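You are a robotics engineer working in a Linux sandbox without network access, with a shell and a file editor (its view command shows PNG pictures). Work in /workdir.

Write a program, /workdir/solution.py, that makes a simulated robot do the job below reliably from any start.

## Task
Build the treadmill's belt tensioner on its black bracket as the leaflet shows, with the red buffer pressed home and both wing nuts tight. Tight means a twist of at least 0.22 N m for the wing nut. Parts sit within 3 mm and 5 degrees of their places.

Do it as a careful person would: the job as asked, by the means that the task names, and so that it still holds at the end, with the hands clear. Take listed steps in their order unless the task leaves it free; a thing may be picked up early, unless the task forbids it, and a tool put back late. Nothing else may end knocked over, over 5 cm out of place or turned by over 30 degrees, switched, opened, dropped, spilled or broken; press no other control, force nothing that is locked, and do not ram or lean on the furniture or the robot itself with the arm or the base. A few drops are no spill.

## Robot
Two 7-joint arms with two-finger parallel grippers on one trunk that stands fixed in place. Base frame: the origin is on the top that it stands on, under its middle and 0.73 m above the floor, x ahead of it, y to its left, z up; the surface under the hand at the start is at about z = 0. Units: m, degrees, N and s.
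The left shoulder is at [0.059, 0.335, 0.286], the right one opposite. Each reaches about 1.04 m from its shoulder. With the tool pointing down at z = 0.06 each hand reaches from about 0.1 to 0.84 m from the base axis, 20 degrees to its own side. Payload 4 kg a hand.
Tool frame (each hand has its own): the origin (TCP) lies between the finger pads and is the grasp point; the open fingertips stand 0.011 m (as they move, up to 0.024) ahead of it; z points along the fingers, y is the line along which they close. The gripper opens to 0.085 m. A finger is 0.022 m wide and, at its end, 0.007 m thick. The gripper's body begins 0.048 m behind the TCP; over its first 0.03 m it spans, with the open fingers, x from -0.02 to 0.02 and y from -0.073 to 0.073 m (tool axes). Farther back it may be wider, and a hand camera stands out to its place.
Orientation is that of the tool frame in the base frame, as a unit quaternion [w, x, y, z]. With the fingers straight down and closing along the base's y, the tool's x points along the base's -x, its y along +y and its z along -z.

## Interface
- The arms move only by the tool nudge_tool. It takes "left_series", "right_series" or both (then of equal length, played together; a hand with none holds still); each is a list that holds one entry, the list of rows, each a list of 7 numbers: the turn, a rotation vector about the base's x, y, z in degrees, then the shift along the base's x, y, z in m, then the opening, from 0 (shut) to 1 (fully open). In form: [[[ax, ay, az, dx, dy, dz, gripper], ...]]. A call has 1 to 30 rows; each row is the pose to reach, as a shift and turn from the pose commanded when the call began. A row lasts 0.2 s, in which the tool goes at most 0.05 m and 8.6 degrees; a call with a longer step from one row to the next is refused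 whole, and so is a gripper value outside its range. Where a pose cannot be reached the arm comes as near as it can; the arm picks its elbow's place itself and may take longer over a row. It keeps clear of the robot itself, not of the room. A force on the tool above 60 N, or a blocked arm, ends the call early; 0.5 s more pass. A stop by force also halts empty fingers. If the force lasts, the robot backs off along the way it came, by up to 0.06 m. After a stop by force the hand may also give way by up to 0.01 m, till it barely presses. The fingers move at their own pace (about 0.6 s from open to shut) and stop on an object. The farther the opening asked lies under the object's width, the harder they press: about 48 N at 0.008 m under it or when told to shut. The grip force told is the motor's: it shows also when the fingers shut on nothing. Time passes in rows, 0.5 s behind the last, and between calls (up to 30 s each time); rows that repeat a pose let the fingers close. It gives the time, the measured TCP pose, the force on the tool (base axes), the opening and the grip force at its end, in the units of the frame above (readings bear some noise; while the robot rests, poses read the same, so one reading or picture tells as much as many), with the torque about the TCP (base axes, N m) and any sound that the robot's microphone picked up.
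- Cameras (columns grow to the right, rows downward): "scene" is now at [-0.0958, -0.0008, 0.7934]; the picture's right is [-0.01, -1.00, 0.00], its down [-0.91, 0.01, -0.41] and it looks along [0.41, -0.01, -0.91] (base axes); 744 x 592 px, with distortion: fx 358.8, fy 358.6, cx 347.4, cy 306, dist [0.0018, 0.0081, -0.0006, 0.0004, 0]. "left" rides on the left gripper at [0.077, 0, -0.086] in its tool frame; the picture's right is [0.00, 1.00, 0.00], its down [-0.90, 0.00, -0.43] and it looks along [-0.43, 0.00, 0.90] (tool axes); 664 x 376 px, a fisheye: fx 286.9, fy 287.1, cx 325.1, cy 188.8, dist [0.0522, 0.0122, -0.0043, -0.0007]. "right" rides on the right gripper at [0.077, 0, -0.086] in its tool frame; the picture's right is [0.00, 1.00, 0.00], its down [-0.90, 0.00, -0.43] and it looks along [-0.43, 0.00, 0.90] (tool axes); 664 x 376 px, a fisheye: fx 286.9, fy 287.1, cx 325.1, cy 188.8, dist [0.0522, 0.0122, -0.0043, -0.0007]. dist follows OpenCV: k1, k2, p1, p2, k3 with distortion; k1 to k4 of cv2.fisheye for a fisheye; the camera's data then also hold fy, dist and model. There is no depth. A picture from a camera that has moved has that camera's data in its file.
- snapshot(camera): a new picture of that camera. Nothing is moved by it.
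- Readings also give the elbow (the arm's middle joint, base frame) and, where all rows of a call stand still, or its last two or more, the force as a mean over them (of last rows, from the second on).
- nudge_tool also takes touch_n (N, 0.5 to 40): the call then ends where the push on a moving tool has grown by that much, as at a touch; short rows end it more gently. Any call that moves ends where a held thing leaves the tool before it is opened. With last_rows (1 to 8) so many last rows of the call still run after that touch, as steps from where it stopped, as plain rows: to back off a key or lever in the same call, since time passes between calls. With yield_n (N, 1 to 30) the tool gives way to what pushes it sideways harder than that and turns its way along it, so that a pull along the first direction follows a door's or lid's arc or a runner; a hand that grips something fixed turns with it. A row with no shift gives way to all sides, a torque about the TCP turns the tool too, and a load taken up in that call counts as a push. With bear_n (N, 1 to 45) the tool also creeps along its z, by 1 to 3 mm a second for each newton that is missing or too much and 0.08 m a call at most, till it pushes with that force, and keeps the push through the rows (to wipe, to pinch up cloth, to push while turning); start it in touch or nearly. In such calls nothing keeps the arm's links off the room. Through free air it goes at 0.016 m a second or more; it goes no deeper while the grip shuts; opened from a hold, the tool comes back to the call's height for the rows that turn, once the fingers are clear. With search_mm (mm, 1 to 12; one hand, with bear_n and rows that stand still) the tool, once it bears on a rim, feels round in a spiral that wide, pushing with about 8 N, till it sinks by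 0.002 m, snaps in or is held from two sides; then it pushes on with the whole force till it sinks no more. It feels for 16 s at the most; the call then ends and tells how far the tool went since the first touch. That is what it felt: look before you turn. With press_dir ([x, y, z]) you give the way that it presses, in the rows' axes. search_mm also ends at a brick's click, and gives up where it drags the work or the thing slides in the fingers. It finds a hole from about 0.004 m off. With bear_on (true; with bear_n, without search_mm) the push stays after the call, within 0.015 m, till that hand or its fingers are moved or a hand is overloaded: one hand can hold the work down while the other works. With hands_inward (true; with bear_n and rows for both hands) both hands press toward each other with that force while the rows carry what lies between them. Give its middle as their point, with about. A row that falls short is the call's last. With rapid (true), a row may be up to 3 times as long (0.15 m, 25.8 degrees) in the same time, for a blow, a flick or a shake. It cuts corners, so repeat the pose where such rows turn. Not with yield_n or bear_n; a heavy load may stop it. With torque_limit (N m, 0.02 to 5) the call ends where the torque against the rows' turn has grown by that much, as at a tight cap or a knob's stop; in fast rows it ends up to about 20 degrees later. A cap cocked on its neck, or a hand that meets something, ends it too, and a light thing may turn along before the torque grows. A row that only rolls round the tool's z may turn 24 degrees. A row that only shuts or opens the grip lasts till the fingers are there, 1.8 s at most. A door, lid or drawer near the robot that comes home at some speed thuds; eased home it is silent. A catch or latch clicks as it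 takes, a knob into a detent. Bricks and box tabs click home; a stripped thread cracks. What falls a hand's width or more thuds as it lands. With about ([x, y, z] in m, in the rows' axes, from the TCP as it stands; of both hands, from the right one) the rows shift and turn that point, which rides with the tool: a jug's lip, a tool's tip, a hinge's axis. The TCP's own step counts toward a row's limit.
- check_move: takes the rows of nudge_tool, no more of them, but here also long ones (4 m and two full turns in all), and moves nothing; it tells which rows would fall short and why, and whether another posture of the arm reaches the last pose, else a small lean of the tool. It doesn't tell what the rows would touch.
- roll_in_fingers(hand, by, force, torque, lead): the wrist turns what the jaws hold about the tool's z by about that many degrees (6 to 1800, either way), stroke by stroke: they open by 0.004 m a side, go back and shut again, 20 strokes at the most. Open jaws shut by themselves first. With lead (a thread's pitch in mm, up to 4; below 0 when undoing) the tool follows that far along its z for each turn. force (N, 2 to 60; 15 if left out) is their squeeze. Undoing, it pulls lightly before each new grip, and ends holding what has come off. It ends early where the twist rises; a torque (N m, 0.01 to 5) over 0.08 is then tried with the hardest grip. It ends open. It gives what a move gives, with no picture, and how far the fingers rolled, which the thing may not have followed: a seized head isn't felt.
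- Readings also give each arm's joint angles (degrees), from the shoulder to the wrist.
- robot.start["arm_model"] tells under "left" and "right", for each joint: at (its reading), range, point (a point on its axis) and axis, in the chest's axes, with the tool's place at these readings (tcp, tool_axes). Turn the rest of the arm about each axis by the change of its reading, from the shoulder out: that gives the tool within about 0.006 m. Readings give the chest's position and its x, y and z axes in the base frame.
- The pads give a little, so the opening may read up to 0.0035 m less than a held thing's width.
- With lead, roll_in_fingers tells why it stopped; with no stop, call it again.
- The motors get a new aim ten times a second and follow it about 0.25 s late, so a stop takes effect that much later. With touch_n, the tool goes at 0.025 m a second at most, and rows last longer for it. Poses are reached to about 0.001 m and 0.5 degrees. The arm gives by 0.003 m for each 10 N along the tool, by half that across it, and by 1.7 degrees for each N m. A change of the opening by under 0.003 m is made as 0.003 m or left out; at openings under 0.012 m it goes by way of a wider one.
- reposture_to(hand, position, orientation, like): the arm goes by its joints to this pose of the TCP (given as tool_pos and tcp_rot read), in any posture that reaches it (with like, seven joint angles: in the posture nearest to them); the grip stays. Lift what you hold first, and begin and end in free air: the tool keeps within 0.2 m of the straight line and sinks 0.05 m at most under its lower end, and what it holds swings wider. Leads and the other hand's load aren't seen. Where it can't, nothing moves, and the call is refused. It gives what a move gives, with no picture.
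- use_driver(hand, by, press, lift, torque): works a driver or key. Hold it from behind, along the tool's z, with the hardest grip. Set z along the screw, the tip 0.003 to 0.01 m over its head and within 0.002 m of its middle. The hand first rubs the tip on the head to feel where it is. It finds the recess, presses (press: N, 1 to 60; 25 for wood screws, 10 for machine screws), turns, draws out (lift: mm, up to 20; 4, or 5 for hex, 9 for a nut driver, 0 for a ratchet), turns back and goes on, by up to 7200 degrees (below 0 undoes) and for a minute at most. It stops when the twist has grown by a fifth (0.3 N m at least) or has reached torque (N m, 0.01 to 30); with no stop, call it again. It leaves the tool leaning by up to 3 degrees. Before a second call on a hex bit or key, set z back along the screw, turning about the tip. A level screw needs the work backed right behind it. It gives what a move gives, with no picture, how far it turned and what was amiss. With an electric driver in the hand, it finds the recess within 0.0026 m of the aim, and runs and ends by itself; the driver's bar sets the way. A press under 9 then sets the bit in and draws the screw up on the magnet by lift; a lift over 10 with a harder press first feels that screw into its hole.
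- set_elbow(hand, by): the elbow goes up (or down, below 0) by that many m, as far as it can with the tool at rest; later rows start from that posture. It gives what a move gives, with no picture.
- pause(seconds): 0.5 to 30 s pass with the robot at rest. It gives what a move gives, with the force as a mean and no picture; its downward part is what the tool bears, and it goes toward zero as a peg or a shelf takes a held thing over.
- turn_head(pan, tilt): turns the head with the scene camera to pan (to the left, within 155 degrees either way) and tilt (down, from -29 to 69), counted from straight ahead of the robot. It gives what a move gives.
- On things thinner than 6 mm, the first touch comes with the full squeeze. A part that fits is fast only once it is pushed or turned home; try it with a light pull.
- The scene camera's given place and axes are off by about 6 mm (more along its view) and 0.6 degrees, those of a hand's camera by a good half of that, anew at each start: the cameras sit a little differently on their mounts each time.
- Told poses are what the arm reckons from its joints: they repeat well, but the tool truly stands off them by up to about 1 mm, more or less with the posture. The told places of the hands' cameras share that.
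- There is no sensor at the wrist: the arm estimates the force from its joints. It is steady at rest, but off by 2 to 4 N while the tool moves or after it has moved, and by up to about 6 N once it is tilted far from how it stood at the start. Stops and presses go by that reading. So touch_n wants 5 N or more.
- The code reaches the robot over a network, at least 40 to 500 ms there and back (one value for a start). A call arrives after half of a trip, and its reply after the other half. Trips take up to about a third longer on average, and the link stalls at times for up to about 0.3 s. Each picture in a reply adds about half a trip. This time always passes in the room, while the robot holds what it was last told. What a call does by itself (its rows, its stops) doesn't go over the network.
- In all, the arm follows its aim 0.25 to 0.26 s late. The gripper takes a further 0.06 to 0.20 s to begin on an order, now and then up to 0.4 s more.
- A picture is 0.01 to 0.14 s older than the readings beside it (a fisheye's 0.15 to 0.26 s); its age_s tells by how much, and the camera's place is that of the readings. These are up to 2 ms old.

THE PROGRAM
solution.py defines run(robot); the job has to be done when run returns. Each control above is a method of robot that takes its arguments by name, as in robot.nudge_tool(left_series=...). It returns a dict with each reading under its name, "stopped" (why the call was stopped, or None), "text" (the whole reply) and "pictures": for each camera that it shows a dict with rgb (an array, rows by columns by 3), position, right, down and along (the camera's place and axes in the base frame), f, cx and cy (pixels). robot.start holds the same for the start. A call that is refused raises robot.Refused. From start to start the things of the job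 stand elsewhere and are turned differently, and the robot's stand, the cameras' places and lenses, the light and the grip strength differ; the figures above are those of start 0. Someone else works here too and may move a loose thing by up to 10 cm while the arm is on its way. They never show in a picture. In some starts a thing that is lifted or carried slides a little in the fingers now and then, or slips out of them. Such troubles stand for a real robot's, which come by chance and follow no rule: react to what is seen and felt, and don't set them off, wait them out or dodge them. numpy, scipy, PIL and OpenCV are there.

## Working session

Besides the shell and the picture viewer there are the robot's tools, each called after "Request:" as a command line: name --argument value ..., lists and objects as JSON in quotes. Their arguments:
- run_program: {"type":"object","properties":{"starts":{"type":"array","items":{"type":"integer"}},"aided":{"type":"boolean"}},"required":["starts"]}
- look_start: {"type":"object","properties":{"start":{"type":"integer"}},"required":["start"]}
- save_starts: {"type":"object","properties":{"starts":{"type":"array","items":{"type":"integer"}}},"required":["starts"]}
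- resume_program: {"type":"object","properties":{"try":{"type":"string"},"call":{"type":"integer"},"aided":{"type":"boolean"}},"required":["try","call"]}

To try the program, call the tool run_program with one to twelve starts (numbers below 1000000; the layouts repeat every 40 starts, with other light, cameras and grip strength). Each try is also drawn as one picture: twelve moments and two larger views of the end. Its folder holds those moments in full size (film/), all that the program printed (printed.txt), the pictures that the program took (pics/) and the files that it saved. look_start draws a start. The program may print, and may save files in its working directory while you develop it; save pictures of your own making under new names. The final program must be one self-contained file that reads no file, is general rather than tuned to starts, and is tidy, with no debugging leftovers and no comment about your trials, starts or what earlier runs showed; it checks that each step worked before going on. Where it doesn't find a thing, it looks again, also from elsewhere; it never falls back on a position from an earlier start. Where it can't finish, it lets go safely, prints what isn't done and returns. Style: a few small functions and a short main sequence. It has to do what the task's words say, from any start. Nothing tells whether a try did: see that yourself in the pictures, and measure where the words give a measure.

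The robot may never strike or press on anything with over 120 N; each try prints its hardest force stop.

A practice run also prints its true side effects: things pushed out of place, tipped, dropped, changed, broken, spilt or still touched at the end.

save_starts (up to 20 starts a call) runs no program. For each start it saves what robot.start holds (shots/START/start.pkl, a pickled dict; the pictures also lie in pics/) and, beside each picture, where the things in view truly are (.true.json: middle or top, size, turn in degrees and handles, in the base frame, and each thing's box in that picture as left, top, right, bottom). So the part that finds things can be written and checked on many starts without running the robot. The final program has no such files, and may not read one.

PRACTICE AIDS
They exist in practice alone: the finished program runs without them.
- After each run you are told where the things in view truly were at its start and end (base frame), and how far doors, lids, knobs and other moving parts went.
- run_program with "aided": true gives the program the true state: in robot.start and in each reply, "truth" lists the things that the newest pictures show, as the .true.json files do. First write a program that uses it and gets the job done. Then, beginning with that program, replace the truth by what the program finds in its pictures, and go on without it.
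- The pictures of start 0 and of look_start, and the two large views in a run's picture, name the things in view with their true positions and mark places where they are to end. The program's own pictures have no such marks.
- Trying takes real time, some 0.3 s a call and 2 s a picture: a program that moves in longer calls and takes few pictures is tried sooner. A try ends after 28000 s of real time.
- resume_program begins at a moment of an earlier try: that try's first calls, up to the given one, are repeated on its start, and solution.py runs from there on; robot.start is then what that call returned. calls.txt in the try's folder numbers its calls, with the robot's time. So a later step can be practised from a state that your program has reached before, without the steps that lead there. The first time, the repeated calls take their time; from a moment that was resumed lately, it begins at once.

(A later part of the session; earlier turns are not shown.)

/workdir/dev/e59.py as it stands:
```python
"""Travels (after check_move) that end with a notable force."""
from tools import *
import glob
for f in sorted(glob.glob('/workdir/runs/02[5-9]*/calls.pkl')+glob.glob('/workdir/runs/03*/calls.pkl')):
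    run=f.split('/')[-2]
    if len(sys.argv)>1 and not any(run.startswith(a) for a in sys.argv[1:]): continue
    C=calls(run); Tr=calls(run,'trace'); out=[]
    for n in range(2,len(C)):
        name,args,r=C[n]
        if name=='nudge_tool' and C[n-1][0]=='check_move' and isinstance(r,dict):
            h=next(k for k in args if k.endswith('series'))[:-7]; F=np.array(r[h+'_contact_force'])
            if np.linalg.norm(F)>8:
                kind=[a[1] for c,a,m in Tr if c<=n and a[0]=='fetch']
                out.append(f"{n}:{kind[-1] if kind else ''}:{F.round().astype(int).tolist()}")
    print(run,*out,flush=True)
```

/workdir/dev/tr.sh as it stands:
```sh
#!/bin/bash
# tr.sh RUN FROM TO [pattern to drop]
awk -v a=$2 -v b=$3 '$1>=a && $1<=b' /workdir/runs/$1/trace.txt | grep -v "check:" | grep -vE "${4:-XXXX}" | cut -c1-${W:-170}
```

Request:
run_program --starts '[353,325,330,343,338,322,340,355,356,359,334,357]' --aided true

```text
start 353: the program ran to its end; ended at 2009 s after 945 calls; force stops 0; side effects: none; picture: runs/029_start353/film.png
truly, at the start (base frame, m): pivot bush middle [0.026, 0.224, 0.011], turned -58.0 degrees; swing arm middle [0.22, 0.344, 0.046], turned 77.0 degrees; thick washer middle [0.38, 0.2, 0.019], turned -90.0 degrees; axle spacer middle [0.137, -0.03, 0.006], turned -79.0 degrees; ball bearing middle [0.22, -0.17, 0.022], turned -90.0 degrees; idler pulley middle [0.141, 0.083, 0.014], turned 46.0 degrees; ball bearing middle [0.385, -0.17, 0.022], turned -90.0 degrees; thick washer middle [0.38, -0.095, 0.019], turned -90.0 degrees; belt guide middle [0.232, -0.229, 0.04], turned 73.0 degrees; stop buffer middle [0.131, 0.202, 0.012], turned -48.0 degrees; wing nut middle [0.439, 0.258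, 0.017], turned -81.0 degrees; wing nut middle [0.482, -0.026, 0.017], turned 157.0 degrees; tensioner leaflet middle [0.606, 0.228, 0.133], turned -90.0 degrees; tensioner parts board middle [0.335, 0.05, 0.011], turned -90.0 degrees; tensioner bracket middle [0.25, 0.05, 0.035], turned -90.0 degrees; peg tin middle [0.61, -0.16, 0.02], turned -90.0 degrees
truly, at the end (base frame, m): swing arm middle [0.252, 0.056, 0.062], turned -90.0 degrees; thick washer middle [0.252, 0.009, 0.079], turned 168.0 degrees; idler pulley middle [0.253, 0.009, 0.063], turned 57.0 degrees; ball bearing middle [0.252, 0.009, 0.072], turned -96.0 degrees; thick washer middle [0.252, 0.104, 0.041], turned -53.0 degrees; belt guide middle [0.252, -0.034, 0.048], turned 89.0 degrees; stop buffer middle [0.252, 0.054, 0.029], turned -53.0 degrees; wing nut middle [0.252, 0.009, 0.092], turned -59.0 degrees; wing nut middle [0.252, 0.104, 0.053], turned -145.0 degrees; serviette middle [0.09, -0.723, 0.017], its own corners [[0.093, -0.654, 0.003], [0.021, -0.71, 0.001], [0.07, -0.859, 0.001], [0.17, -0.72, 0.001]], 34% lying open; teal t-shirt middle [0.532, -0.628, 0.022], its own corners (two of the hem, then the upper outer ends) [[0.574, -0.648, 0.001], [0.539, -0.614, 0.022], [0.616, -0.695, 0.003], [0.564, -0.554, 0.001]], the middle of its top edge [0.432, -0.706, 0.004], 24% lying open
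206 washer: the washer has slipped out of the fingers
241 washer: the washer could not be taken as it lay
296 nut: the right hand was stopped on its way
369 nut: the nut has slipped out of the fingers
721 washer: the washer is no longer where it was

start 325: the program ran to its end; ended at 1223 s after 709 calls; force stops 0; side effects: none; picture: runs/029_start325/film.png
truly, at the start (base frame, m): pivot bush middle [0.15, 0.224, 0.011], turned 84.0 degrees; swing arm middle [0.248, 0.106, 0.046], turned 77.0 degrees; thick washer middle [0.38, 0.05, 0.019], turned -90.0 degrees; axle spacer middle [0.288, -0.256, 0.015], turned -61.0 degrees; ball bearing middle [0.22, -0.32, 0.022], turned -90.0 degrees; idler pulley middle [0.106, -0.077, 0.014], turned -129.0 degrees; ball bearing middle [0.385, -0.32, 0.022], turned -90.0 degrees; thick washer middle [0.38, -0.245, 0.019], turned -90.0 degrees; belt guide middle [0.182, -0.381, 0.04], turned -128.0 degrees; stop buffer middle [0.077, 0.076, 0.012], turned -2.0 degrees; wing nut middle [0.433, -0.003, 0.017], turned 58.0 degrees; wing nut middle [0.457, -0.312, 0.017], turned 107.0 degrees; tensioner leaflet middle [0.602, 0.127, 0.133], turned -90.0 degrees; peg middle [0.59, -0.4, 0.008], turned -6.0 degrees; peg middle [0.595, -0.455, 0.008], turned 5.0 degrees; peg tin middle [0.61, -0.31, 0.02], turned -90.0 degrees
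truly, at the end (base frame, m): swing arm middle [0.251, -0.093, 0.062], turned -92.0 degrees; thick washer middle [0.251, -0.046, 0.041], turned -102.0 degrees; idler pulley middle [0.249, -0.141, 0.063], turned -120.0 degrees; ball bearing middle [0.25, -0.14, 0.072], turned -52.0 degrees; thick washer middle [0.249, -0.14, 0.079], turned -70.0 degrees; belt guide middle [0.248, -0.183, 0.048], turned -91.0 degrees; stop buffer middle [0.25, -0.095, 0.029], turned -52.0 degrees; wing nut middle [0.251, -0.045, 0.053], turned 37.0 degrees; wing nut middle [0.249, -0.141, 0.092], turned -136.0 degrees; teal t-shirt middle [0.532, -0.778, 0.022], its own corners (two of the hem, then the upper outer ends) [[0.574, -0.798, 0.001], [0.539, -0.764, 0.022], [0.616, -0.845, 0.003], [0.564, -0.704, 0.001]], the middle of its top edge [0.432, -0.856, 0.004], 24% lying open; serviette middle [0.09, -0.873, 0.017], its own corners [[0.093, -0.804, 0.003], [0.021, -0.86, 0.001], [0.07, -1.009, 0.001], [0.17, -0.87, 0.001]], 34% lying open

start 330: the program ran to its end; ended at 1019 s after 625 calls; force stops 0; side effects: none; picture: runs/029_start330/film.png
truly, at the start (base frame, m): pivot bush middle [0.108, 0.058, 0.011], turned -82.0 degrees; swing arm middle [0.226, 0.22, 0.05], turned -54.0 degrees; thick washer middle [0.33, 0.15, 0.019], turned -90.0 degrees; axle spacer middle [0.118, -0.02, 0.006], turned -161.0 degrees; ball bearing middle [0.17, -0.22, 0.022], turned -90.0 degrees; idler pulley middle [0.249, -0.187, 0.023], turned 113.0 degrees; ball bearing middle [0.335, -0.22, 0.022], turned -90.0 degrees; thick washer middle [0.33, -0.145, 0.019], turned -90.0 degrees; belt guide middle [0.023, -0.202, 0.031], turned -168.0 degrees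; stop buffer middle [0.135, 0.252, 0.021], turned -45.0 degrees; wing nut middle [0.352, 0.093, 0.017], turned -164.0 degrees; wing nut middle [0.343, -0.095, 0.017], turned -36.0 degrees; tensioner leaflet middle [0.55, 0.2, 0.133], turned -90.0 degrees; peg tin middle [0.56, -0.21, 0.02], turned -90.0 degrees; peg middle [0.54, -0.3, 0.008], turned -6.0 degrees; tensioner parts board middle [0.285, 0.0, 0.011], turned -90.0 degrees
truly, at the end (base frame, m): swing arm middle [0.201, 0.008, 0.062], turned -90.0 degrees; thick washer middle [0.033, -0.057, 0.002], turned -151.0 degrees; ball bearing middle [0.201, -0.04, 0.053], turned -85.0 degrees; idler pulley middle [0.201, -0.039, 0.063], turned 109.0 degrees; ball bearing middle [0.201, -0.04, 0.073], turned -92.0 degrees; thick washer middle [0.201, 0.055, 0.041], turned -47.0 degrees; belt guide middle [0.023, -0.202, 0.031], turned -168.0 degrees; stop buffer middle [0.201, 0.005, 0.029], turned 37.0 degrees; wing nut middle [0.201, 0.055, 0.053], turned -125.0 degrees; wing nut middle [0.341, -0.094, 0.017], turned -36.0 degrees; teal t-shirt middle [0.482, -0.678, 0.022], its own corners (two of the hem, then the upper outer ends) [[0.524, -0.698, 0.001], [0.489, -0.664, 0.022], [0.566, -0.745, 0.003], [0.514, -0.604, 0.001]], the middle of its top edge [0.382, -0.756, 0.004], 24% lying open; serviette middle [0.04, -0.773, 0.017], its own corners [[0.043, -0.704, 0.003], [-0.029, -0.76, 0.001], [0.02, -0.909, 0.001], [0.12, -0.77, 0.001]], 34% lying open
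175 washer: the right hand was stopped on its way
208 washer: the washer could not be taken as it lay
548 washer: the washer could not be taken as it lay
625 Not done: washer, nut, guide

start 343: the program ran to its end; ended at 2030 s after 975 calls; force stops 0; side effects: none; picture: runs/029_start343/film.png
truly, at the start (base frame, m): pivot bush middle [0.235, 0.49, 0.02], turned 92.0 degrees; swing arm middle [0.125, 0.474, 0.042], turned 26.0 degrees; thick washer middle [0.38, 0.4, 0.019], turned -90.0 degrees; axle spacer middle [0.17, 0.266, 0.01], turned -2.0 degrees; ball bearing middle [0.22, 0.03, 0.022], turned -90.0 degrees; idler pulley middle [0.1, 0.197, 0.014], turned -105.0 degrees; ball bearing middle [0.385, 0.03, 0.022], turned -90.0 degrees; thick washer middle [0.38, 0.105, 0.019], turned -90.0 degrees; belt guide middle [0.103, 0.035, 0.031], turned 9.0 degrees; stop buffer middle [0.291, 0.466, 0.021], turned 23.0 degrees; wing nut middle [0.344, 0.473, 0.017], turned 133.0 degrees; wing nut middle [0.459, 0.207, 0.017], turned -109.0 degrees; tensioner leaflet middle [0.6, 0.45, 0.133], turned -90.0 degrees; tensioner parts board middle [0.335, 0.25, 0.011], turned -90.0 degrees; peg tin middle [0.61, 0.04, 0.02], turned -90.0 degrees; peg middle [0.59, -0.05, 0.008], turned -6.0 degrees
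truly, at the end (base frame, m): swing arm middle [0.252, 0.26, 0.062], turned -91.0 degrees; thick washer middle [0.251, 0.307, 0.041], turned -113.0 degrees; idler pulley middle [0.251, 0.213, 0.063], turned -79.0 degrees; ball bearing middle [0.252, 0.213, 0.073], turned -61.0 degrees; thick washer middle [0.252, 0.213, 0.079], turned -65.0 degrees; belt guide middle [0.251, 0.17, 0.048], turned -90.0 degrees; stop buffer middle [0.251, 0.257, 0.029], turned -37.0 degrees; wing nut middle [0.251, 0.213, 0.092], turned 149.0 degrees; wing nut middle [0.251, 0.307, 0.053], turned 151.0 degrees; serviette middle [0.09, -0.523, 0.017], its own corners [[0.093, -0.454, 0.003], [0.021, -0.51, 0.001], [0.07, -0.659, 0.001], [0.17, -0.52, 0.001]], 34% lying open
235 nut: the left hand was stopped on its way
278 nut: the fingers did not get hold of the nut
407 spacer: the spacer is no longer where it was
664 nut: the nut could not be taken as it lay
674 nut: the nut could not be taken as it lay
725 nut: the fingers did not get hold of the nut
730 nut: the nut is no longer where it was

start 338: the program ran to its end; ended at 1474 s after 698 calls; force stops 0; side effects: none; picture: runs/029_start338/film.png
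truly, at the start (base frame, m): pivot bush middle [0.3, 0.182, 0.02], turned -154.0 degrees; swing arm middle [0.242, 0.32, 0.046], turned 29.0 degrees; thick washer middle [0.38, 0.2, 0.019], turned -90.0 degrees; axle spacer middle [0.259, -0.094, 0.015], turned 116.0 degrees; ball bearing middle [0.22, -0.17, 0.022], turned -90.0 degrees; idler pulley middle [0.12, 0.005, 0.014], turned -106.0 degrees; ball bearing middle [0.385, -0.17, 0.022], turned -90.0 degrees; thick washer middle [0.38, -0.095, 0.019], turned -90.0 degrees; belt guide middle [0.155, -0.214, 0.031], turned -2.0 degrees; stop buffer middle [0.128, 0.085, 0.012], turned 80.0 degrees; wing nut middle [0.368, 0.293, 0.017], turned -97.0 degrees; wing nut middle [0.43, -0.117, 0.017], turned 114.0 degrees; tensioner leaflet middle [0.6, 0.25, 0.133], turned -90.0 degrees; peg middle [0.59, -0.25, 0.008], turned -6.0 degrees; peg tin middle [0.61, -0.16, 0.02], turned -90.0 degrees; peg middle [0.595, -0.305, 0.008], turned 5.0 degrees
truly, at the end (base frame, m): swing arm middle [0.252, 0.056, 0.062], turned -91.0 degrees; thick washer middle [0.252, 0.105, 0.041], turned -99.0 degrees; idler pulley middle [0.251, 0.009, 0.063], turned -137.0 degrees; ball bearing middle [0.251, 0.009, 0.073], turned -86.0 degrees; thick washer middle [0.251, 0.008, 0.079], turned -91.0 degrees; belt guide middle [0.251, -0.034, 0.048], turned -91.0 degrees; stop buffer middle [0.251, 0.054, 0.029], turned 97.0 degrees; wing nut middle [0.252, 0.104, 0.053], turned 113.0 degrees; wing nut middle [0.251, 0.009, 0.092], turned -61.0 degrees; serviette middle [0.09, -0.723, 0.017], its own corners [[0.093, -0.654, 0.003], [0.021, -0.71, 0.001], [0.07, -0.859, 0.001], [0.17, -0.72, 0.001]], 34% lying open; teal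 t-shirt middle [0.532, -0.628, 0.022], its own corners (two of the hem, then the upper outer ends) [[0.574, -0.648, 0.001], [0.539, -0.614, 0.022], [0.616, -0.695, 0.003], [0.564, -0.554, 0.001]], the middle of its top edge [0.432, -0.706, 0.004], 24% lying open
206 nut: the nut is no longer where it was

start 322: the program ran to its end; ended at 1280 s after 716 calls; force stops 0; side effects: none; picture: runs/029_start322/film.png
truly, at the start (base frame, m): pivot bush middle [0.122, 0.01, 0.011], turned -103.0 degrees; swing arm middle [0.302, 0.349, 0.046], turned -144.0 degrees; thick washer middle [0.38, 0.2, 0.019], turned -90.0 degrees; axle spacer middle [0.243, -0.11, 0.015], turned -101.0 degrees; ball bearing middle [0.22, -0.17, 0.022], turned -90.0 degrees; idler pulley middle [0.099, -0.138, 0.014], turned 43.0 degrees; ball bearing middle [0.385, -0.17, 0.022], turned -90.0 degrees; thick washer middle [0.38, -0.095, 0.019], turned -90.0 degrees; belt guide middle [0.133, -0.242, 0.009], turned 35.0 degrees; stop buffer middle [0.171, 0.284, 0.016], turned -107.0 degrees; wing nut middle [0.37, 0.095, 0.019], turned -90.0 degrees; wing nut middle [0.419, -0.023, 0.017], turned 178.0 degrees; tensioner leaflet middle [0.6, 0.25, 0.133], turned -90.0 degrees; tensioner parts board middle [0.335, 0.05, 0.011], turned -90.0 degrees; peg tin middle [0.61, -0.16, 0.02], turned -90.0 degrees; peg middle [0.59, -0.25, 0.008], turned -6.0 degrees
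truly, at the end (base frame, m): swing arm middle [0.252, 0.057, 0.062], turned -91.0 degrees; thick washer middle [0.252, 0.105, 0.041], turned -112.0 degrees; axle spacer middle [0.252, 0.01, 0.043], turned -143.0 degrees; idler pulley middle [0.251, 0.01, 0.063], turned 70.0 degrees; ball bearing middle [0.252, 0.01, 0.073], turned -86.0 degrees; thick washer middle [0.252, 0.01, 0.079], turned -145.0 degrees; belt guide middle [0.251, -0.033, 0.048], turned -90.0 degrees; stop buffer middle [0.251, 0.055, 0.029], turned 20.0 degrees; wing nut middle [0.252, 0.105, 0.053], turned -71.0 degrees; wing nut middle [0.252, 0.01, 0.092], turned -120.0 degrees; serviette middle [0.09, -0.723, 0.017], its own corners [[0.093, -0.654, 0.003], [0.021, -0.71, 0.001], [0.07, -0.859, 0.001], [0.17, -0.72, 0.001]], 34% lying open; teal t-shirt middle [0.532, -0.628, 0.022], its own corners (two of the hem, then the upper outer ends) [[0.574, -0.648, 0.001], [0.539, -0.614, 0.022], [0.616, -0.695, 0.003], [0.564, -0.554, 0.001]], the middle of its top edge [0.432, -0.706, 0.004], 24% lying open

start 340: the program ran to its end; ended at 1212 s after 681 calls; force stops 0; side effects: none; picture: runs/029_start340/film.png
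truly, at the start (base frame, m): pivot bush middle [0.143, 0.083, 0.02], turned -14.0 degrees; swing arm middle [0.268, 0.188, 0.05], turned -166.0 degrees; thick washer middle [0.33, 0.1, 0.019], turned -90.0 degrees; axle spacer middle [0.131, -0.177, 0.015], turned -73.0 degrees; ball bearing middle [0.17, -0.27, 0.022], turned -90.0 degrees; idler pulley middle [0.051, -0.122, 0.014], turned -23.0 degrees; ball bearing middle [0.335, -0.27, 0.022], turned -90.0 degrees; thick washer middle [0.33, -0.195, 0.019], turned -90.0 degrees; belt guide middle [0.189, -0.362, 0.04], turned -72.0 degrees; stop buffer middle [0.008, 0.149, 0.012], turned -20.0 degrees; wing nut middle [0.43, -0.039, 0.017], turned -87.0 degrees; wing nut middle [0.373, -0.063, 0.017], turned -88.0 degrees; tensioner leaflet middle [0.55, 0.15, 0.133], turned -90.0 degrees; peg middle [0.545, -0.405, 0.008], turned 5.0 degrees; peg middle [0.54, -0.35, 0.008], turned -6.0 degrees; peg tin middle [0.56, -0.26, 0.02], turned -90.0 degrees
truly, at the end (base frame, m): swing arm middle [0.201, -0.044, 0.062], turned -91.0 degrees; thick washer middle [0.201, 0.003, 0.041], turned -83.0 degrees; idler pulley middle [0.201, -0.091, 0.063], turned -3.0 degrees; ball bearing middle [0.201, -0.091, 0.072], turned -46.0 degrees; thick washer middle [0.2, -0.091, 0.079], turned -54.0 degrees; belt guide middle [0.201, -0.135, 0.048], turned -91.0 degrees; stop buffer middle [0.201, -0.046, 0.029], turned -55.0 degrees; wing nut middle [0.201, -0.092, 0.092], turned -76.0 degrees; wing nut middle [0.201, 0.004, 0.053], turned -86.0 degrees; teal t-shirt middle [0.482, -0.728, 0.022], its own corners (two of the hem, then the upper outer ends) [[0.524, -0.748, 0.001], [0.489, -0.714, 0.022], [0.566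, -0.795, 0.003], [0.514, -0.654, 0.001]], the middle of its top edge [0.382, -0.806, 0.004], 24% lying open; serviette middle [0.04, -0.823, 0.017], its own corners [[0.043, -0.754, 0.003], [-0.029, -0.81, 0.001], [0.02, -0.959, 0.001], [0.12, -0.82, 0.001]], 34% lying open

start 355: the program ran to its end; ended at 1398 s after 745 calls; force stops 0; side effects: none; picture: runs/029_start355/film.png
truly, at the start (base frame, m): pivot bush middle [0.194, 0.222, 0.02], turned -177.0 degrees; swing arm middle [0.301, 0.357, 0.046], turned 176.0 degrees; thick washer middle [0.38, 0.2, 0.019], turned -90.0 degrees; axle spacer middle [0.22, -0.105, 0.023], turned -90.0 degrees; ball bearing middle [0.22, -0.17, 0.022], turned -90.0 degrees; idler pulley middle [0.119, -0.061, 0.014], turned -82.0 degrees; ball bearing middle [0.385, -0.17, 0.022], turned -90.0 degrees; thick washer middle [0.38, -0.095, 0.019], turned -90.0 degrees; belt guide middle [0.336, -0.187, 0.04], turned -170.0 degrees; stop buffer middle [0.158, 0.147, 0.012], turned 88.0 degrees; wing nut middle [0.462, 0.065, 0.017], turned 4.0 degrees; wing nut middle [0.353, -0.264, 0.017], turned 167.0 degrees; tensioner leaflet middle [0.6, 0.25, 0.133], turned -90.0 degrees; peg tin middle [0.61, -0.16, 0.02], turned -90.0 degrees; peg middle [0.59, -0.25, 0.008], turned -6.0 degrees; peg middle [0.595, -0.305, 0.008], turned 5.0 degrees
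truly, at the end (base frame, m): pivot bush middle [0.252, 0.105, 0.028], turned 167.0 degrees; swing arm middle [0.251, 0.057, 0.062], turned -92.0 degrees; thick washer middle [0.252, 0.105, 0.041], turned -111.0 degrees; idler pulley middle [0.25, 0.01, 0.063], turned -66.0 degrees; ball bearing middle [0.25, 0.01, 0.073], turned -166.0 degrees; thick washer middle [0.25, 0.009, 0.079], turned -101.0 degrees; belt guide middle [0.249, -0.033, 0.048], turned -91.0 degrees; wing nut middle [0.252, 0.105, 0.053], turned 35.0 degrees; wing nut middle [0.249, 0.01, 0.092], turned -122.0 degrees; serviette middle [0.09, -0.723, 0.017], its own corners [[0.093, -0.654, 0.003], [0.021, -0.71, 0.001], [0.07, -0.859, 0.001], [0.17, -0.72, 0.001]], 34% lying open; teal t-shirt middle [0.532, -0.628, 0.022], its own corners (two of the hem, then the upper outer ends) [[0.574, -0.648, 0.001], [0.539, -0.614, 0.022], [0.616, -0.695, 0.003], [0.564, -0.554, 0.001]], the middle of its top edge [0.432, -0.706, 0.004], 24% lying open
208 nut: the nut has slipped out of the fingers

start 356: the program ran to its end; ended at 1261 s after 729 calls; force stops 0; side effects: none; picture: runs/029_start356/film.png
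truly, at the start (base frame, m): pivot bush middle [0.081, 0.12, 0.011], turned 22.0 degrees; swing arm middle [0.247, 0.285, 0.052], turned -77.0 degrees; thick washer middle [0.33, 0.2, 0.019], turned -90.0 degrees; axle spacer middle [0.116, -0.012, 0.006], turned -154.0 degrees; ball bearing middle [0.17, -0.17, 0.022], turned -90.0 degrees; idler pulley middle [0.25, -0.12, 0.023], turned -90.0 degrees; ball bearing middle [0.335, -0.17, 0.022], turned -90.0 degrees; thick washer middle [0.33, -0.095, 0.019], turned -90.0 degrees; belt guide middle [0.101, -0.209, 0.031], turned -20.0 degrees; stop buffer middle [0.161, 0.313, 0.021], turned -146.0 degrees; wing nut middle [0.417, 0.123, 0.017], turned 44.0 degrees; wing nut middle [0.434, -0.125, 0.017], turned 166.0 degrees; tensioner parts board middle [0.285, 0.05, 0.011], turned -90.0 degrees; tensioner leaflet middle [0.55, 0.25, 0.133], turned -90.0 degrees; tensioner bracket middle [0.2, 0.05, 0.035], turned -90.0 degrees; peg tin middle [0.56, -0.16, 0.02], turned -90.0 degrees
truly, at the end (base frame, m): swing arm middle [0.202, 0.056, 0.062], turned -91.0 degrees; thick washer middle [0.201, 0.103, 0.041], turned -83.0 degrees; idler pulley middle [0.201, 0.008, 0.063], turned -88.0 degrees; ball bearing middle [0.201, 0.008, 0.073], turned -87.0 degrees; thick washer middle [0.201, 0.008, 0.079], turned -98.0 degrees; belt guide middle [0.201, -0.034, 0.048], turned -91.0 degrees; stop buffer middle [0.201, 0.053, 0.029], turned -27.0 degrees; wing nut middle [0.201, 0.103, 0.053], turned 77.0 degrees; wing nut middle [0.201, 0.009, 0.092], turned 87.0 degrees; teal t-shirt middle [0.482, -0.628, 0.022], its own corners (two of the hem, then the upper outer ends) [[0.524, -0.648, 0.001], [0.489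, -0.614, 0.022], [0.566, -0.695, 0.003], [0.514, -0.554, 0.001]], the middle of its top edge [0.382, -0.706, 0.004], 24% lying open; serviette middle [0.04, -0.723, 0.017], its own corners [[0.043, -0.654, 0.003], [-0.029, -0.71, 0.001], [0.02, -0.859, 0.001], [0.12, -0.72, 0.001]], 34% lying open

start 359: the program ran to its end; ended at 1763 s after 1236 calls; force stops 0; side effects: none; picture: runs/029_start359/film.png
truly, at the start (base frame, m): pivot bush middle [0.05, 0.072, 0.011], turned -17.0 degrees; swing arm middle [0.21, 0.185, 0.044], turned -91.0 degrees; thick washer middle [0.38, 0.0, 0.019], turned -90.0 degrees; axle spacer middle [0.161, -0.204, 0.006], turned -104.0 degrees; ball bearing middle [0.22, -0.37, 0.022], turned -90.0 degrees; idler pulley middle [0.3, -0.32, 0.023], turned -90.0 degrees; ball bearing middle [0.385, -0.37, 0.022], turned -90.0 degrees; thick washer middle [0.38, -0.295, 0.019], turned -90.0 degrees; belt guide middle [0.097, -0.456, 0.031], turned 151.0 degrees; stop buffer middle [0.167, -0.014, 0.012], turned -11.0 degrees; wing nut middle [0.35, -0.123, 0.017], turned -41.0 degrees; wing nut middle [0.446, -0.283, 0.017], turned -156.0 degrees; tensioner parts board middle [0.335, -0.15, 0.011], turned -90.0 degrees; tensioner bracket middle [0.25, -0.15, 0.035], turned -90.0 degrees; tensioner leaflet middle [0.6, 0.05, 0.133], turned -90.0 degrees; peg middle [0.595, -0.505, 0.008], turned 5.0 degrees
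truly, at the end (base frame, m): swing arm middle [0.252, -0.143, 0.062], turned -91.0 degrees; thick washer middle [0.251, -0.096, 0.041], turned -106.0 degrees; idler pulley middle [0.251, -0.191, 0.063], turned -102.0 degrees; ball bearing middle [0.252, -0.191, 0.072], turned -57.0 degrees; thick washer middle [0.251, -0.191, 0.079], turned -88.0 degrees; belt guide middle [0.251, -0.234, 0.048], turned -90.0 degrees; stop buffer middle [0.251, -0.146, 0.029], turned -45.0 degrees; wing nut middle [0.252, -0.096, 0.053], turned 29.0 degrees; wing nut middle [0.251, -0.191, 0.092], turned -150.0 degrees; teal t-shirt middle [0.532, -0.828, 0.022], its own corners (two of the hem, then the upper outer ends) [[0.574, -0.848, 0.001], [0.539, -0.814, 0.022], [0.616, -0.895, 0.003], [0.564, -0.754, 0.001]], the middle of its top edge [0.432, -0.906, 0.004], 24% lying open
47 bush: the fingers did not get hold of the bush
561 bearing: there is nowhere to put the bearing
794 bearing: there is nowhere to put the bearing
1118 guide: the right hand was stopped on its way

start 334: the program ran to its end; ended at 1506 s after 858 calls; force stops 0; side effects: none; picture: runs/029_start334/film.png
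truly, at the start (base frame, m): pivot bush middle [0.178, 0.223, 0.017], turned -159.0 degrees; swing arm middle [0.31, 0.155, 0.054], turned -170.0 degrees; thick washer middle [0.38, 0.05, 0.019], turned -90.0 degrees; axle spacer middle [0.163, -0.017, 0.008], turned 91.0 degrees; ball bearing middle [0.22, -0.32, 0.022], turned -90.0 degrees; idler pulley middle [0.292, -0.3, 0.023], turned 135.0 degrees; ball bearing middle [0.385, -0.32, 0.022], turned -90.0 degrees; thick washer middle [0.38, -0.245, 0.019], turned -90.0 degrees; belt guide middle [0.208, -0.451, 0.009], turned -121.0 degrees; stop buffer middle [0.155, 0.063, 0.012], turned 51.0 degrees; wing nut middle [0.325, -0.076, 0.017], turned 70.0 degrees; wing nut middle [0.447, -0.316, 0.017], turned -127.0 degrees; tensioner leaflet middle [0.6, 0.1, 0.133], turned -90.0 degrees; peg tin middle [0.61, -0.31, 0.02], turned -90.0 degrees; peg middle [0.59, -0.4, 0.008], turned -6.0 degrees; tensioner parts board middle [0.335, -0.1, 0.011], turned -90.0 degrees
truly, at the end (base frame, m): swing arm middle [0.251, -0.093, 0.062], turned -89.0 degrees; thick washer middle [0.252, -0.044, 0.041], turned -81.0 degrees; idler pulley middle [0.252, -0.14, 0.063], turned 125.0 degrees; ball bearing middle [0.252, -0.14, 0.072], turned -45.0 degrees; thick washer middle [0.252, -0.14, 0.079], turned -59.0 degrees; belt guide middle [0.252, -0.183, 0.048], turned 90.0 degrees; stop buffer middle [0.252, -0.095, 0.029], turned 22.0 degrees; wing nut middle [0.252, -0.045, 0.053], turned 36.0 degrees; wing nut middle [0.252, -0.14, 0.092], turned 46.0 degrees; teal t-shirt middle [0.532, -0.778, 0.022], its own corners (two of the hem, then the upper outer ends) [[0.574, -0.798, 0.001], [0.539, -0.764,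 0.022], [0.616, -0.845, 0.003], [0.564, -0.704, 0.001]], the middle of its top edge [0.432, -0.856, 0.004], 24% lying open; serviette middle [0.09, -0.873, 0.017], its own corners [[0.093, -0.804, 0.003], [0.021, -0.86, 0.001], [0.07, -1.009, 0.001], [0.17, -0.87, 0.001]], 34% lying open
570 nut: the right hand was stopped on its way
610 nut: the nut could not be taken as it lay
615 nut: the nut is no longer where it was

start 357: the program ran to its end; ended at 1669 s after 874 calls; force stops 0; side effects: none; picture: runs/029_start357/film.png
truly, at the start (base frame, m): pivot bush middle [0.172, 0.12, 0.017], turned -149.0 degrees; swing arm middle [0.127, 0.021, 0.037], turned 57.0 degrees; thick washer middle [0.38, 0.0, 0.019], turned -90.0 degrees; axle spacer middle [0.163, -0.143, 0.008], turned -88.0 degrees; ball bearing middle [0.22, -0.37, 0.022], turned -90.0 degrees; idler pulley middle [0.066, -0.163, 0.014], turned -56.0 degrees; ball bearing middle [0.385, -0.37, 0.022], turned -90.0 degrees; thick washer middle [0.38, -0.295, 0.019], turned -90.0 degrees; belt guide middle [0.288, -0.375, 0.04], turned 77.0 degrees; stop buffer middle [0.235, 0.024, 0.021], turned 84.0 degrees; wing nut middle [0.466, -0.066, 0.017], turned 129.0 degrees; wing nut middle [0.469, -0.384, 0.017], turned -149.0 degrees; tensioner leaflet middle [0.605, 0.052, 0.133], turned -90.0 degrees; peg middle [0.59, -0.45, 0.008], turned -6.0 degrees; peg middle [0.595, -0.505, 0.008], turned 5.0 degrees; peg tin middle [0.61, -0.36, 0.02], turned -90.0 degrees
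truly, at the end (base frame, m): pivot bush middle [0.251, -0.097, 0.028], turned -158.0 degrees; swing arm middle [0.251, -0.144, 0.062], turned -90.0 degrees; thick washer middle [0.251, -0.097, 0.041], turned -98.0 degrees; idler pulley middle [0.252, -0.192, 0.063], turned -40.0 degrees; ball bearing middle [0.251, -0.192, 0.072], turned -55.0 degrees; thick washer middle [0.251, -0.192, 0.079], turned -61.0 degrees; belt guide middle [0.251, -0.235, 0.048], turned -90.0 degrees; stop buffer middle [0.251, -0.147, 0.029], turned 83.0 degrees; wing nut middle [0.252, -0.097, 0.053], turned -158.0 degrees; wing nut middle [0.251, -0.192, 0.092], turned -149.0 degrees; teal t-shirt middle [0.532, -0.828, 0.022], its own corners (two of the hem, then the upper outer ends) [[0.574, -0.848, 0.001], [0.539, -0.814, 0.022], [0.616, -0.895, 0.003], [0.564, -0.754, 0.001]], the middle of its top edge [0.432, -0.906, 0.004], 24% lying open
46 bush: the fingers did not get hold of the bush
100 buffer: the right hand was stopped on its way
777 guide: the right hand was stopped on its way
```

```bash
cd /workdir; W=190 dev/tr.sh 029_start330 160 215 | grep -v aside; echo ...; W=190 dev/tr.sh 029_start330 490 630 | grep -v aside | head -70
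```

```text
160 261s plan right 15.33 25 lean 0.00 then 0.02 <200.1,55.8,37.8 -0.0,-0.0,105.0>
161 261s before grip 0.1,0.2,-0.0 0.84
163 263s down -0.3,-0.3,-0.6 -0.6,-0.6,1.5
164 265s grip 23.20 -0.7,-0.7,1.8 True -0.3,-0.3,-0.6
170 270s !    STOP 170 nudge_tool stopped in row 6 (right hand): the held thing left the tool; the commanded pose is now the measured one
170 270s ! the right hand was stopped on its way
175 275s on pin <-0.4,-2.5,1.8 -0.3,0.3,0.1> 0.32
175 275s ! washer: the right hand was stopped on its way
201 307s survey <200.4,55.1,17.0 0.0,-0.0,-90.0> guide [  24. -202.   31.] pulley [ 250. -187.   23.] bearing [ 336. -220.   21.] bearing [ 171. -220.   21.] spacer [119. -20.   6.] washer [
201 307s fetch washer
208 341s inspect right washer <34.5,-57.3,-0.0 -0.0,-0.0,-99.2> <32.8,-57.6,-0.0 -0.0,0.0,-179.3> 0.92
208 341s ! washer: the washer could not be taken as it lay
208 341s fetch washer
213 351s inspect right washer <330.8,-144.5,17.0 0.0,-0.0,147.9> <330.2,-144.7,17.0 -0.0,-0.0,-101.8> 0.94
215 355s plan right 15.32 25 lean 0.00 then 0.02 <200.1,55.8,37.8 0.0,-0.0,-60.0>
...
490 831s peck -0.0,-1.8 -0.6,-1.6,1.6 -0.2,0.9,7.6 54.80 6.50
495 839s press 1.90 1.05 0.6,1.8,1.9 33.60 
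496 840s press 13.20 0.95 -0.4,4.0,13.2 34.00 
497 841s press 25.00 0.75 -1.4,6.7,25.0 34.30 
500 845s FITTED pulley
500 845s fetch bearing
505 850s inspect left bearing <336.2,-219.6,17.0 -0.0,-0.0,-9.8> <335.8,-220.1,17.0 0.0,-0.0,134.1> 0.93
507 854s plan left 22.98 30 lean 0.00 then 0.02 <201.2,-38.9,71.2 -0.0,-0.0,135.2>
508 854s before grip -0.4,-1.2,0.0 0.72
510 856s down -0.0,-0.0,-0.2 1.2,0.4,0.6
511 858s grip 29.50 1.0,0.4,0.9 True -0.3,-0.2,-0.3
524 868s held bearing <-0.0,-0.2,-0.2 0.7,0.4,-0.0> 0.67 <0.5,-0.4,-0.9 1.0,0.2,-0.0> 0.69 <1.9,-0.6,-3.2 3.0,-0.6,-0.0> 0.72
524 868s base <0.9,-0.1,0.3 -0.0,-0.0,-0.0> 0.65
526 875s peck 0.0,0.0 -0.5,-0.1,2.9 0.8,0.6,2.7 29.30 7.00
527 877s push -0.2,-0.6,1.0 -0.7,3.3,23.9 29.30
532 885s press 2.90 5.89 -1.0,0.6,2.9 13.90 
533 887s press 13.70 5.79 -1.8,3.0,13.7 13.90 
534 888s press 22.60 4.59 -2.2,5.1,22.6 13.90 
535 889s press 26.00 1.29 -1.9,6.1,26.0 13.90 
536 891s press 37.80 0.29 -2.4,8.9,37.8 14.90 
539 895s FITTED bearing
539 895s fetch washer
548 914s inspect right washer <32.8,-57.6,0.0 0.0,-0.0,173.6> <33.1,-56.8,-0.0 -0.0,-0.0,-133.1> 0.95
548 914s ! washer: the washer could not be taken as it lay
548 914s fetch washer
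553 922s inspect right washer <33.1,-56.8,0.0 -0.0,-0.0,-145.5> <32.5,-57.8,-0.0 -0.0,-0.0,-161.8> 0.93
553 922s ! washer: the washer could not be taken as it lay
553 922s fetch washer
558 928s inspect right washer <32.5,-57.8,0.0 -0.0,-0.0,-157.8> <32.5,-57.5,-0.0 -0.0,-0.0,-169.3> 0.92
558 928s ! washer: the washer could not be taken as it lay
558 928s fetch washer
563 934s inspect right washer <32.5,-57.5,0.0 -0.0,-0.0,-169.2> <32.5,-57.6,-0.0 -0.0,0.0,17.1> 0.92
563 934s ! washer: the washer could not be taken as it lay
563 934s fetch washer
568 941s inspect right washer <32.5,-57.6,0.0 -0.0,-0.0,-166.9> <32.5,-57.4,-0.0 0.0,-0.0,171.5> 0.92
568 941s ! washer: the washer could not be taken as it lay
568 941s fetch washer
573 946s inspect right washer <32.5,-57.4,0.0 0.0,-0.0,167.9> <32.6,-57.5,-0.0 -0.0,-0.0,-149.9> 0.90
573 946s ! washer: the washer could not be taken as it lay
573 946s fetch washer
578 953s inspect right washer <32.6,-57.5,0.0 -0.0,-0.0,-142.0> <32.4,-57.6,-0.0 -0.0,-0.0,-150.5> 0.92
578 953s ! washer: the washer could not be taken as it lay
578 953s fetch washer
583 960s inspect right washer <32.4,-57.6,0.0 -0.0,-0.0,-140.9> <32.5,-57.7,-0.0 -0.0,-0.0,-151.7> 0.92
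583 960s ! washer: the washer could not be taken as it lay
583 960s fetch washer
588 966s inspect right washer <32.5,-57.7,0.0 -0.0,-0.0,-139.4> <32.5,-57.4,-0.0 -0.0,-0.0,-159.9> 0.91
588 966s ! washer: the washer could not be taken as it lay
588 966s fetch washer
593 972s inspect right washer <32.5,-57.4,0.0 -0.0,-0.0,-144.6> <32.4,-57.4,-0.0 -0.0,-0.0,-173.2> 0.93
593 972s ! washer: the washer could not be taken as it lay
593 972s fetch washer
598 979s inspect right washer <32.4,-57.4,0.0 -0.0,-0.0,-175.4> <32.6,-57.4,0.0 -0.0,-0.0,-154.4> 0.92
598 979s ! washer: the washer could not be taken as it lay
598 979s fetch washer
603 985s inspect right washer <32.6,-57.4,0.0 -0.0,-0.0,-135.2> <32.5,-57.4,-0.0 -0.0,-0.0,-164.0> 0.92
603 985s ! washer: the washer could not be taken as it lay
603 985s fetch washer
608 992s inspect right washer <32.5,-57.4,0.0 -0.0,-0.0,-161.4> <32.6,-57.5,-0.0 -0.0,-0.0,-150.1> 0.93
608 992s ! washer: the washer could not be taken as it lay
608 992s fetch washer
613 998s inspect right washer <32.6,-57.5,0.0 -0.0,-0.0,-108.4> <32.6,-57.6,-0.0 -0.0,-0.0,-151.4> 0.93
613 998s ! washer: the washer could not be taken as it lay
613 998s fetch washer
618 1004s inspect right washer <32.6,-57.6,0.0 -0.0,-0.0,-139.3> <32.4,-57.5,-0.0 -0.0,-0.0,-146.2> 0.91
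618 1004s ! washer: the washer could not be taken as it lay
618 1004s fetch washer
623 1011s inspect right washer <32.4,-57.5,0.0 -0.0,-0.0,-139.1> <32.4,-57.4,-0.0 -0.0,-0.0,-154.2> 0.92
623 1011s ! washer: the washer could not be taken as it lay
625 1019s ! Not done: washer, nut, guide
```

```bash
cd /workdir && export OMP_NUM_THREADS=1; W=190 dev/tr.sh 029_start359 28 75 | grep -v aside | head -30; echo ...; W=190 dev/tr.sh 029_start359 365 900 | grep -vE "stroke|press " | awk '{k=$3; if(k=="aside"){a=a" "$4; next} if(a!=""){print "   aside"a; a=""} print}' | head -70; dev/py e59.py 029
```

```text
30 54s survey <250.9,-95.1,17.0 0.0,-0.0,-90.0> arm [211. 185.  44.] guide [  98. -456.   31.] pulley [ 300. -320.   23.] buffer [167. -14.  11.] bearing [ 385. -370.   21.] bearing [ 221. -
30 54s fetch bush
38 99s inspect right bush <50.8,71.5,-0.0 0.0,-0.0,119.1> <49.5,71.6,-0.0 0.0,-0.0,54.7> 0.87
40 103s plan right 14.50 18 lean 10.00 then 10.00 <250.9,-95.1,17.0 -0.0,-0.0,15.0>
41 103s before grip 0.2,0.9,-0.0 0.80
43 106s down 0.3,0.3,-0.5 0.0,-0.9,1.2
44 108s grip 17.20 0.0,-1.2,1.9 True 0.2,0.5,-0.1
45 110s !    STOP 45 nudge_tool stopped in row 3 (right hand): the held thing left the tool; the commanded pose is now the measured one
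47 112s ! bush: the fingers did not get hold of the bush
47 112s fetch bush
52 118s inspect right bush <49.7,72.5,-0.0 0.0,-0.0,57.3> <48.9,71.1,-0.0 0.0,-0.0,89.3> 0.88
54 122s plan right 14.68 18 lean 10.00 then 10.00 <250.9,-95.1,17.0 -0.0,-0.0,60.0>
55 122s before grip 0.1,0.3,-0.0 0.79
57 126s down 0.0,-0.1,-1.4 0.3,-1.2,0.9
58 127s grip 17.50 1.0,-0.9,3.0 True -0.2,0.3,0.1
71 141s held bush <-0.4,0.1,-0.1 -0.3,-0.3,-0.0> 0.86 <-0.9,0.2,-0.9 -0.6,-0.8,-0.0> 0.88 <-1.1,0.3,-1.2 -0.7,-0.9,-0.0> 0.88
71 141s base <-0.6,-0.6,-0.5 -0.0,0.0,-0.1> 0.67
73 150s peck 0.0,0.0 0.2,-0.3,0.3 -1.0,-2.6,7.0 17.50 17.50
...
366 716s plan left 30.47 30 lean 10.00 then 10.00 <251.3,-189.4,47.8 0.0,-0.0,-149.9>
367 716s before grip -0.3,-0.7,-0.0 0.74
369 719s down 0.0,0.2,-1.3 0.1,0.6,0.4
370 721s grip 28.90 0.0,0.5,0.3 True 0.1,0.2,-1.3
   aside 25 25 25 25 25 25 25 25 25 25 25 25 25 25 25 25 25 25 25 25 25 25 25 25
551 723s ! there is nowhere to put the bearing
561 792s on pin <0.6,0.7,-0.8 -0.1,-0.2,0.0> 0.31
561 792s ! bearing: there is nowhere to put the bearing
589 835s survey <250.9,-95.1,17.0 0.0,-0.0,-90.0> guide [  98. -456.   31.] pulley [ 301. -320.   23.] bearing [ 221. -370.   21.] bearing [ 385. -369.   21.] washer [ 381. -295.   19.] nut 
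589 835s fetch bearing
597 863s inspect left bearing <220.7,-370.2,17.0 -0.0,-0.0,-6.8> <220.5,-371.0,17.0 -0.0,-0.0,-156.6> 0.95
599 869s plan left 30.76 30 lean 10.00 then 10.00 <251.3,-189.4,47.8 0.0,-0.0,-164.9>
600 869s before grip 0.1,-0.1,-0.0 0.73
602 872s down 0.1,-0.3,-0.4 0.2,0.3,-0.4
603 874s grip 29.30 0.2,-0.1,-0.4 True 0.1,-0.3,-0.1
   aside 25 25 25 25 25 25 25 25 25 25 25 25 25 25 25 25 25 25 25 25 25 25 25 25
784 875s ! there is nowhere to put the bearing
794 944s on pin <0.9,0.4,-0.2 0.3,0.0,-0.0> 0.30
794 944s ! bearing: there is nowhere to put the bearing
822 983s survey <250.9,-95.1,17.0 0.0,-0.0,-90.0> guide [  98. -456.   31.] pulley [ 300. -320.   23.] bearing [ 386. -370.   21.] bearing [ 220. -370.   21.] washer [ 381. -295.   19.] nut 
822 983s fetch bearing
827 1005s inspect left bearing <220.2,-370.3,17.0 -0.0,-0.0,-52.4> <220.6,-371.3,17.0 -0.0,-0.0,-167.5> 0.93
829 1010s plan left 30.71 30 lean 10.00 then 10.00 <251.3,-189.4,47.8 0.0,-0.0,-164.9>
830 1010s before grip -0.2,0.0,0.0 0.76
832 1013s down 0.0,-0.2,-0.5 -1.0,0.0,-0.7
833 1015s grip 29.60 -0.3,-0.9,-0.2 True -0.1,-0.2,-0.6
   aside 25 25 25
846 1028s held bearing <-0.1,0.0,0.1 -0.3,0.2,0.0> 0.73 <-0.2,-0.6,-0.6 -1.4,0.3,-0.0> 0.73 <-0.3,-1.7,-2.0 -3.9,0.9,-0.1> 0.74
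846 1028s base <0.6,-0.1,-0.1 0.0,0.0,0.2> 0.80
848 1036s peck 0.0,0.0 0.2,-0.9,25.0 -0.1,-0.9,-2.9 29.60 27.20
849 1038s push 0.1,-0.9,20.8 -0.7,1.5,13.6 29.30
865 1065s FITTED bearing
865 1065s fetch pulley
870 1070s inspect left pulley <300.4,-320.1,9.0 -0.0,-0.0,-167.5> <301.1,-320.7,9.0 0.0,-0.0,166.5> 0.74
872 1074s plan left 17.93 55 lean 10.00 then 10.00 <251.5,-190.0,47.7 -0.0,-0.0,150.2>
873 1074s before grip -0.1,-0.2,0.0 0.68
875 1079s down 0.1,-0.2,-1.5 -0.8,-0.7,0.8
876 1081s grip 55.00 1.5,-1.2,2.6 True 0.7,-0.3,0.2
   aside 25 25 25
889 1093s held pulley <0.1,-0.1,0.9 -0.2,-0.3,0.0> 0.64 <-0.1,0.1,1.3 0.0,-0.0,0.0> 0.65 <-0.1,0.0,1.3 -0.0,-0.1,0.0> 0.65
889 1093s base <1.2,0.5,0.3 -0.0,0.0,-0.0> 0.78
891 1103s peck 0.0,0.0 0.2,-0.5,10.6 -1.2,-0.4,-0.6 55.00 6.50
893 1106s peck 0.9,0.0 1.0,-0.3,10.8 -0.7,0.7,0.7 55.00 6.50
895 1108s peck 0.5,0.8 0.3,0.5,10.5 0.2,-0.5,-1.2 55.00 6.50
897 1111s peck -0.4,0.8 -0.1,0.0,10.8 -0.3,-0.7,0.4 55.00 6.50
899 1114s peck -0.9,0.0 -1.1,-0.3,10.5 0.2,-1.1,-0.6 55.00 6.50
029_start322
029_start325
029_start330
029_start334
029_start338
029_start340
029_start343
029_start353
029_start355
029_start356
029_start357
029_start359
```

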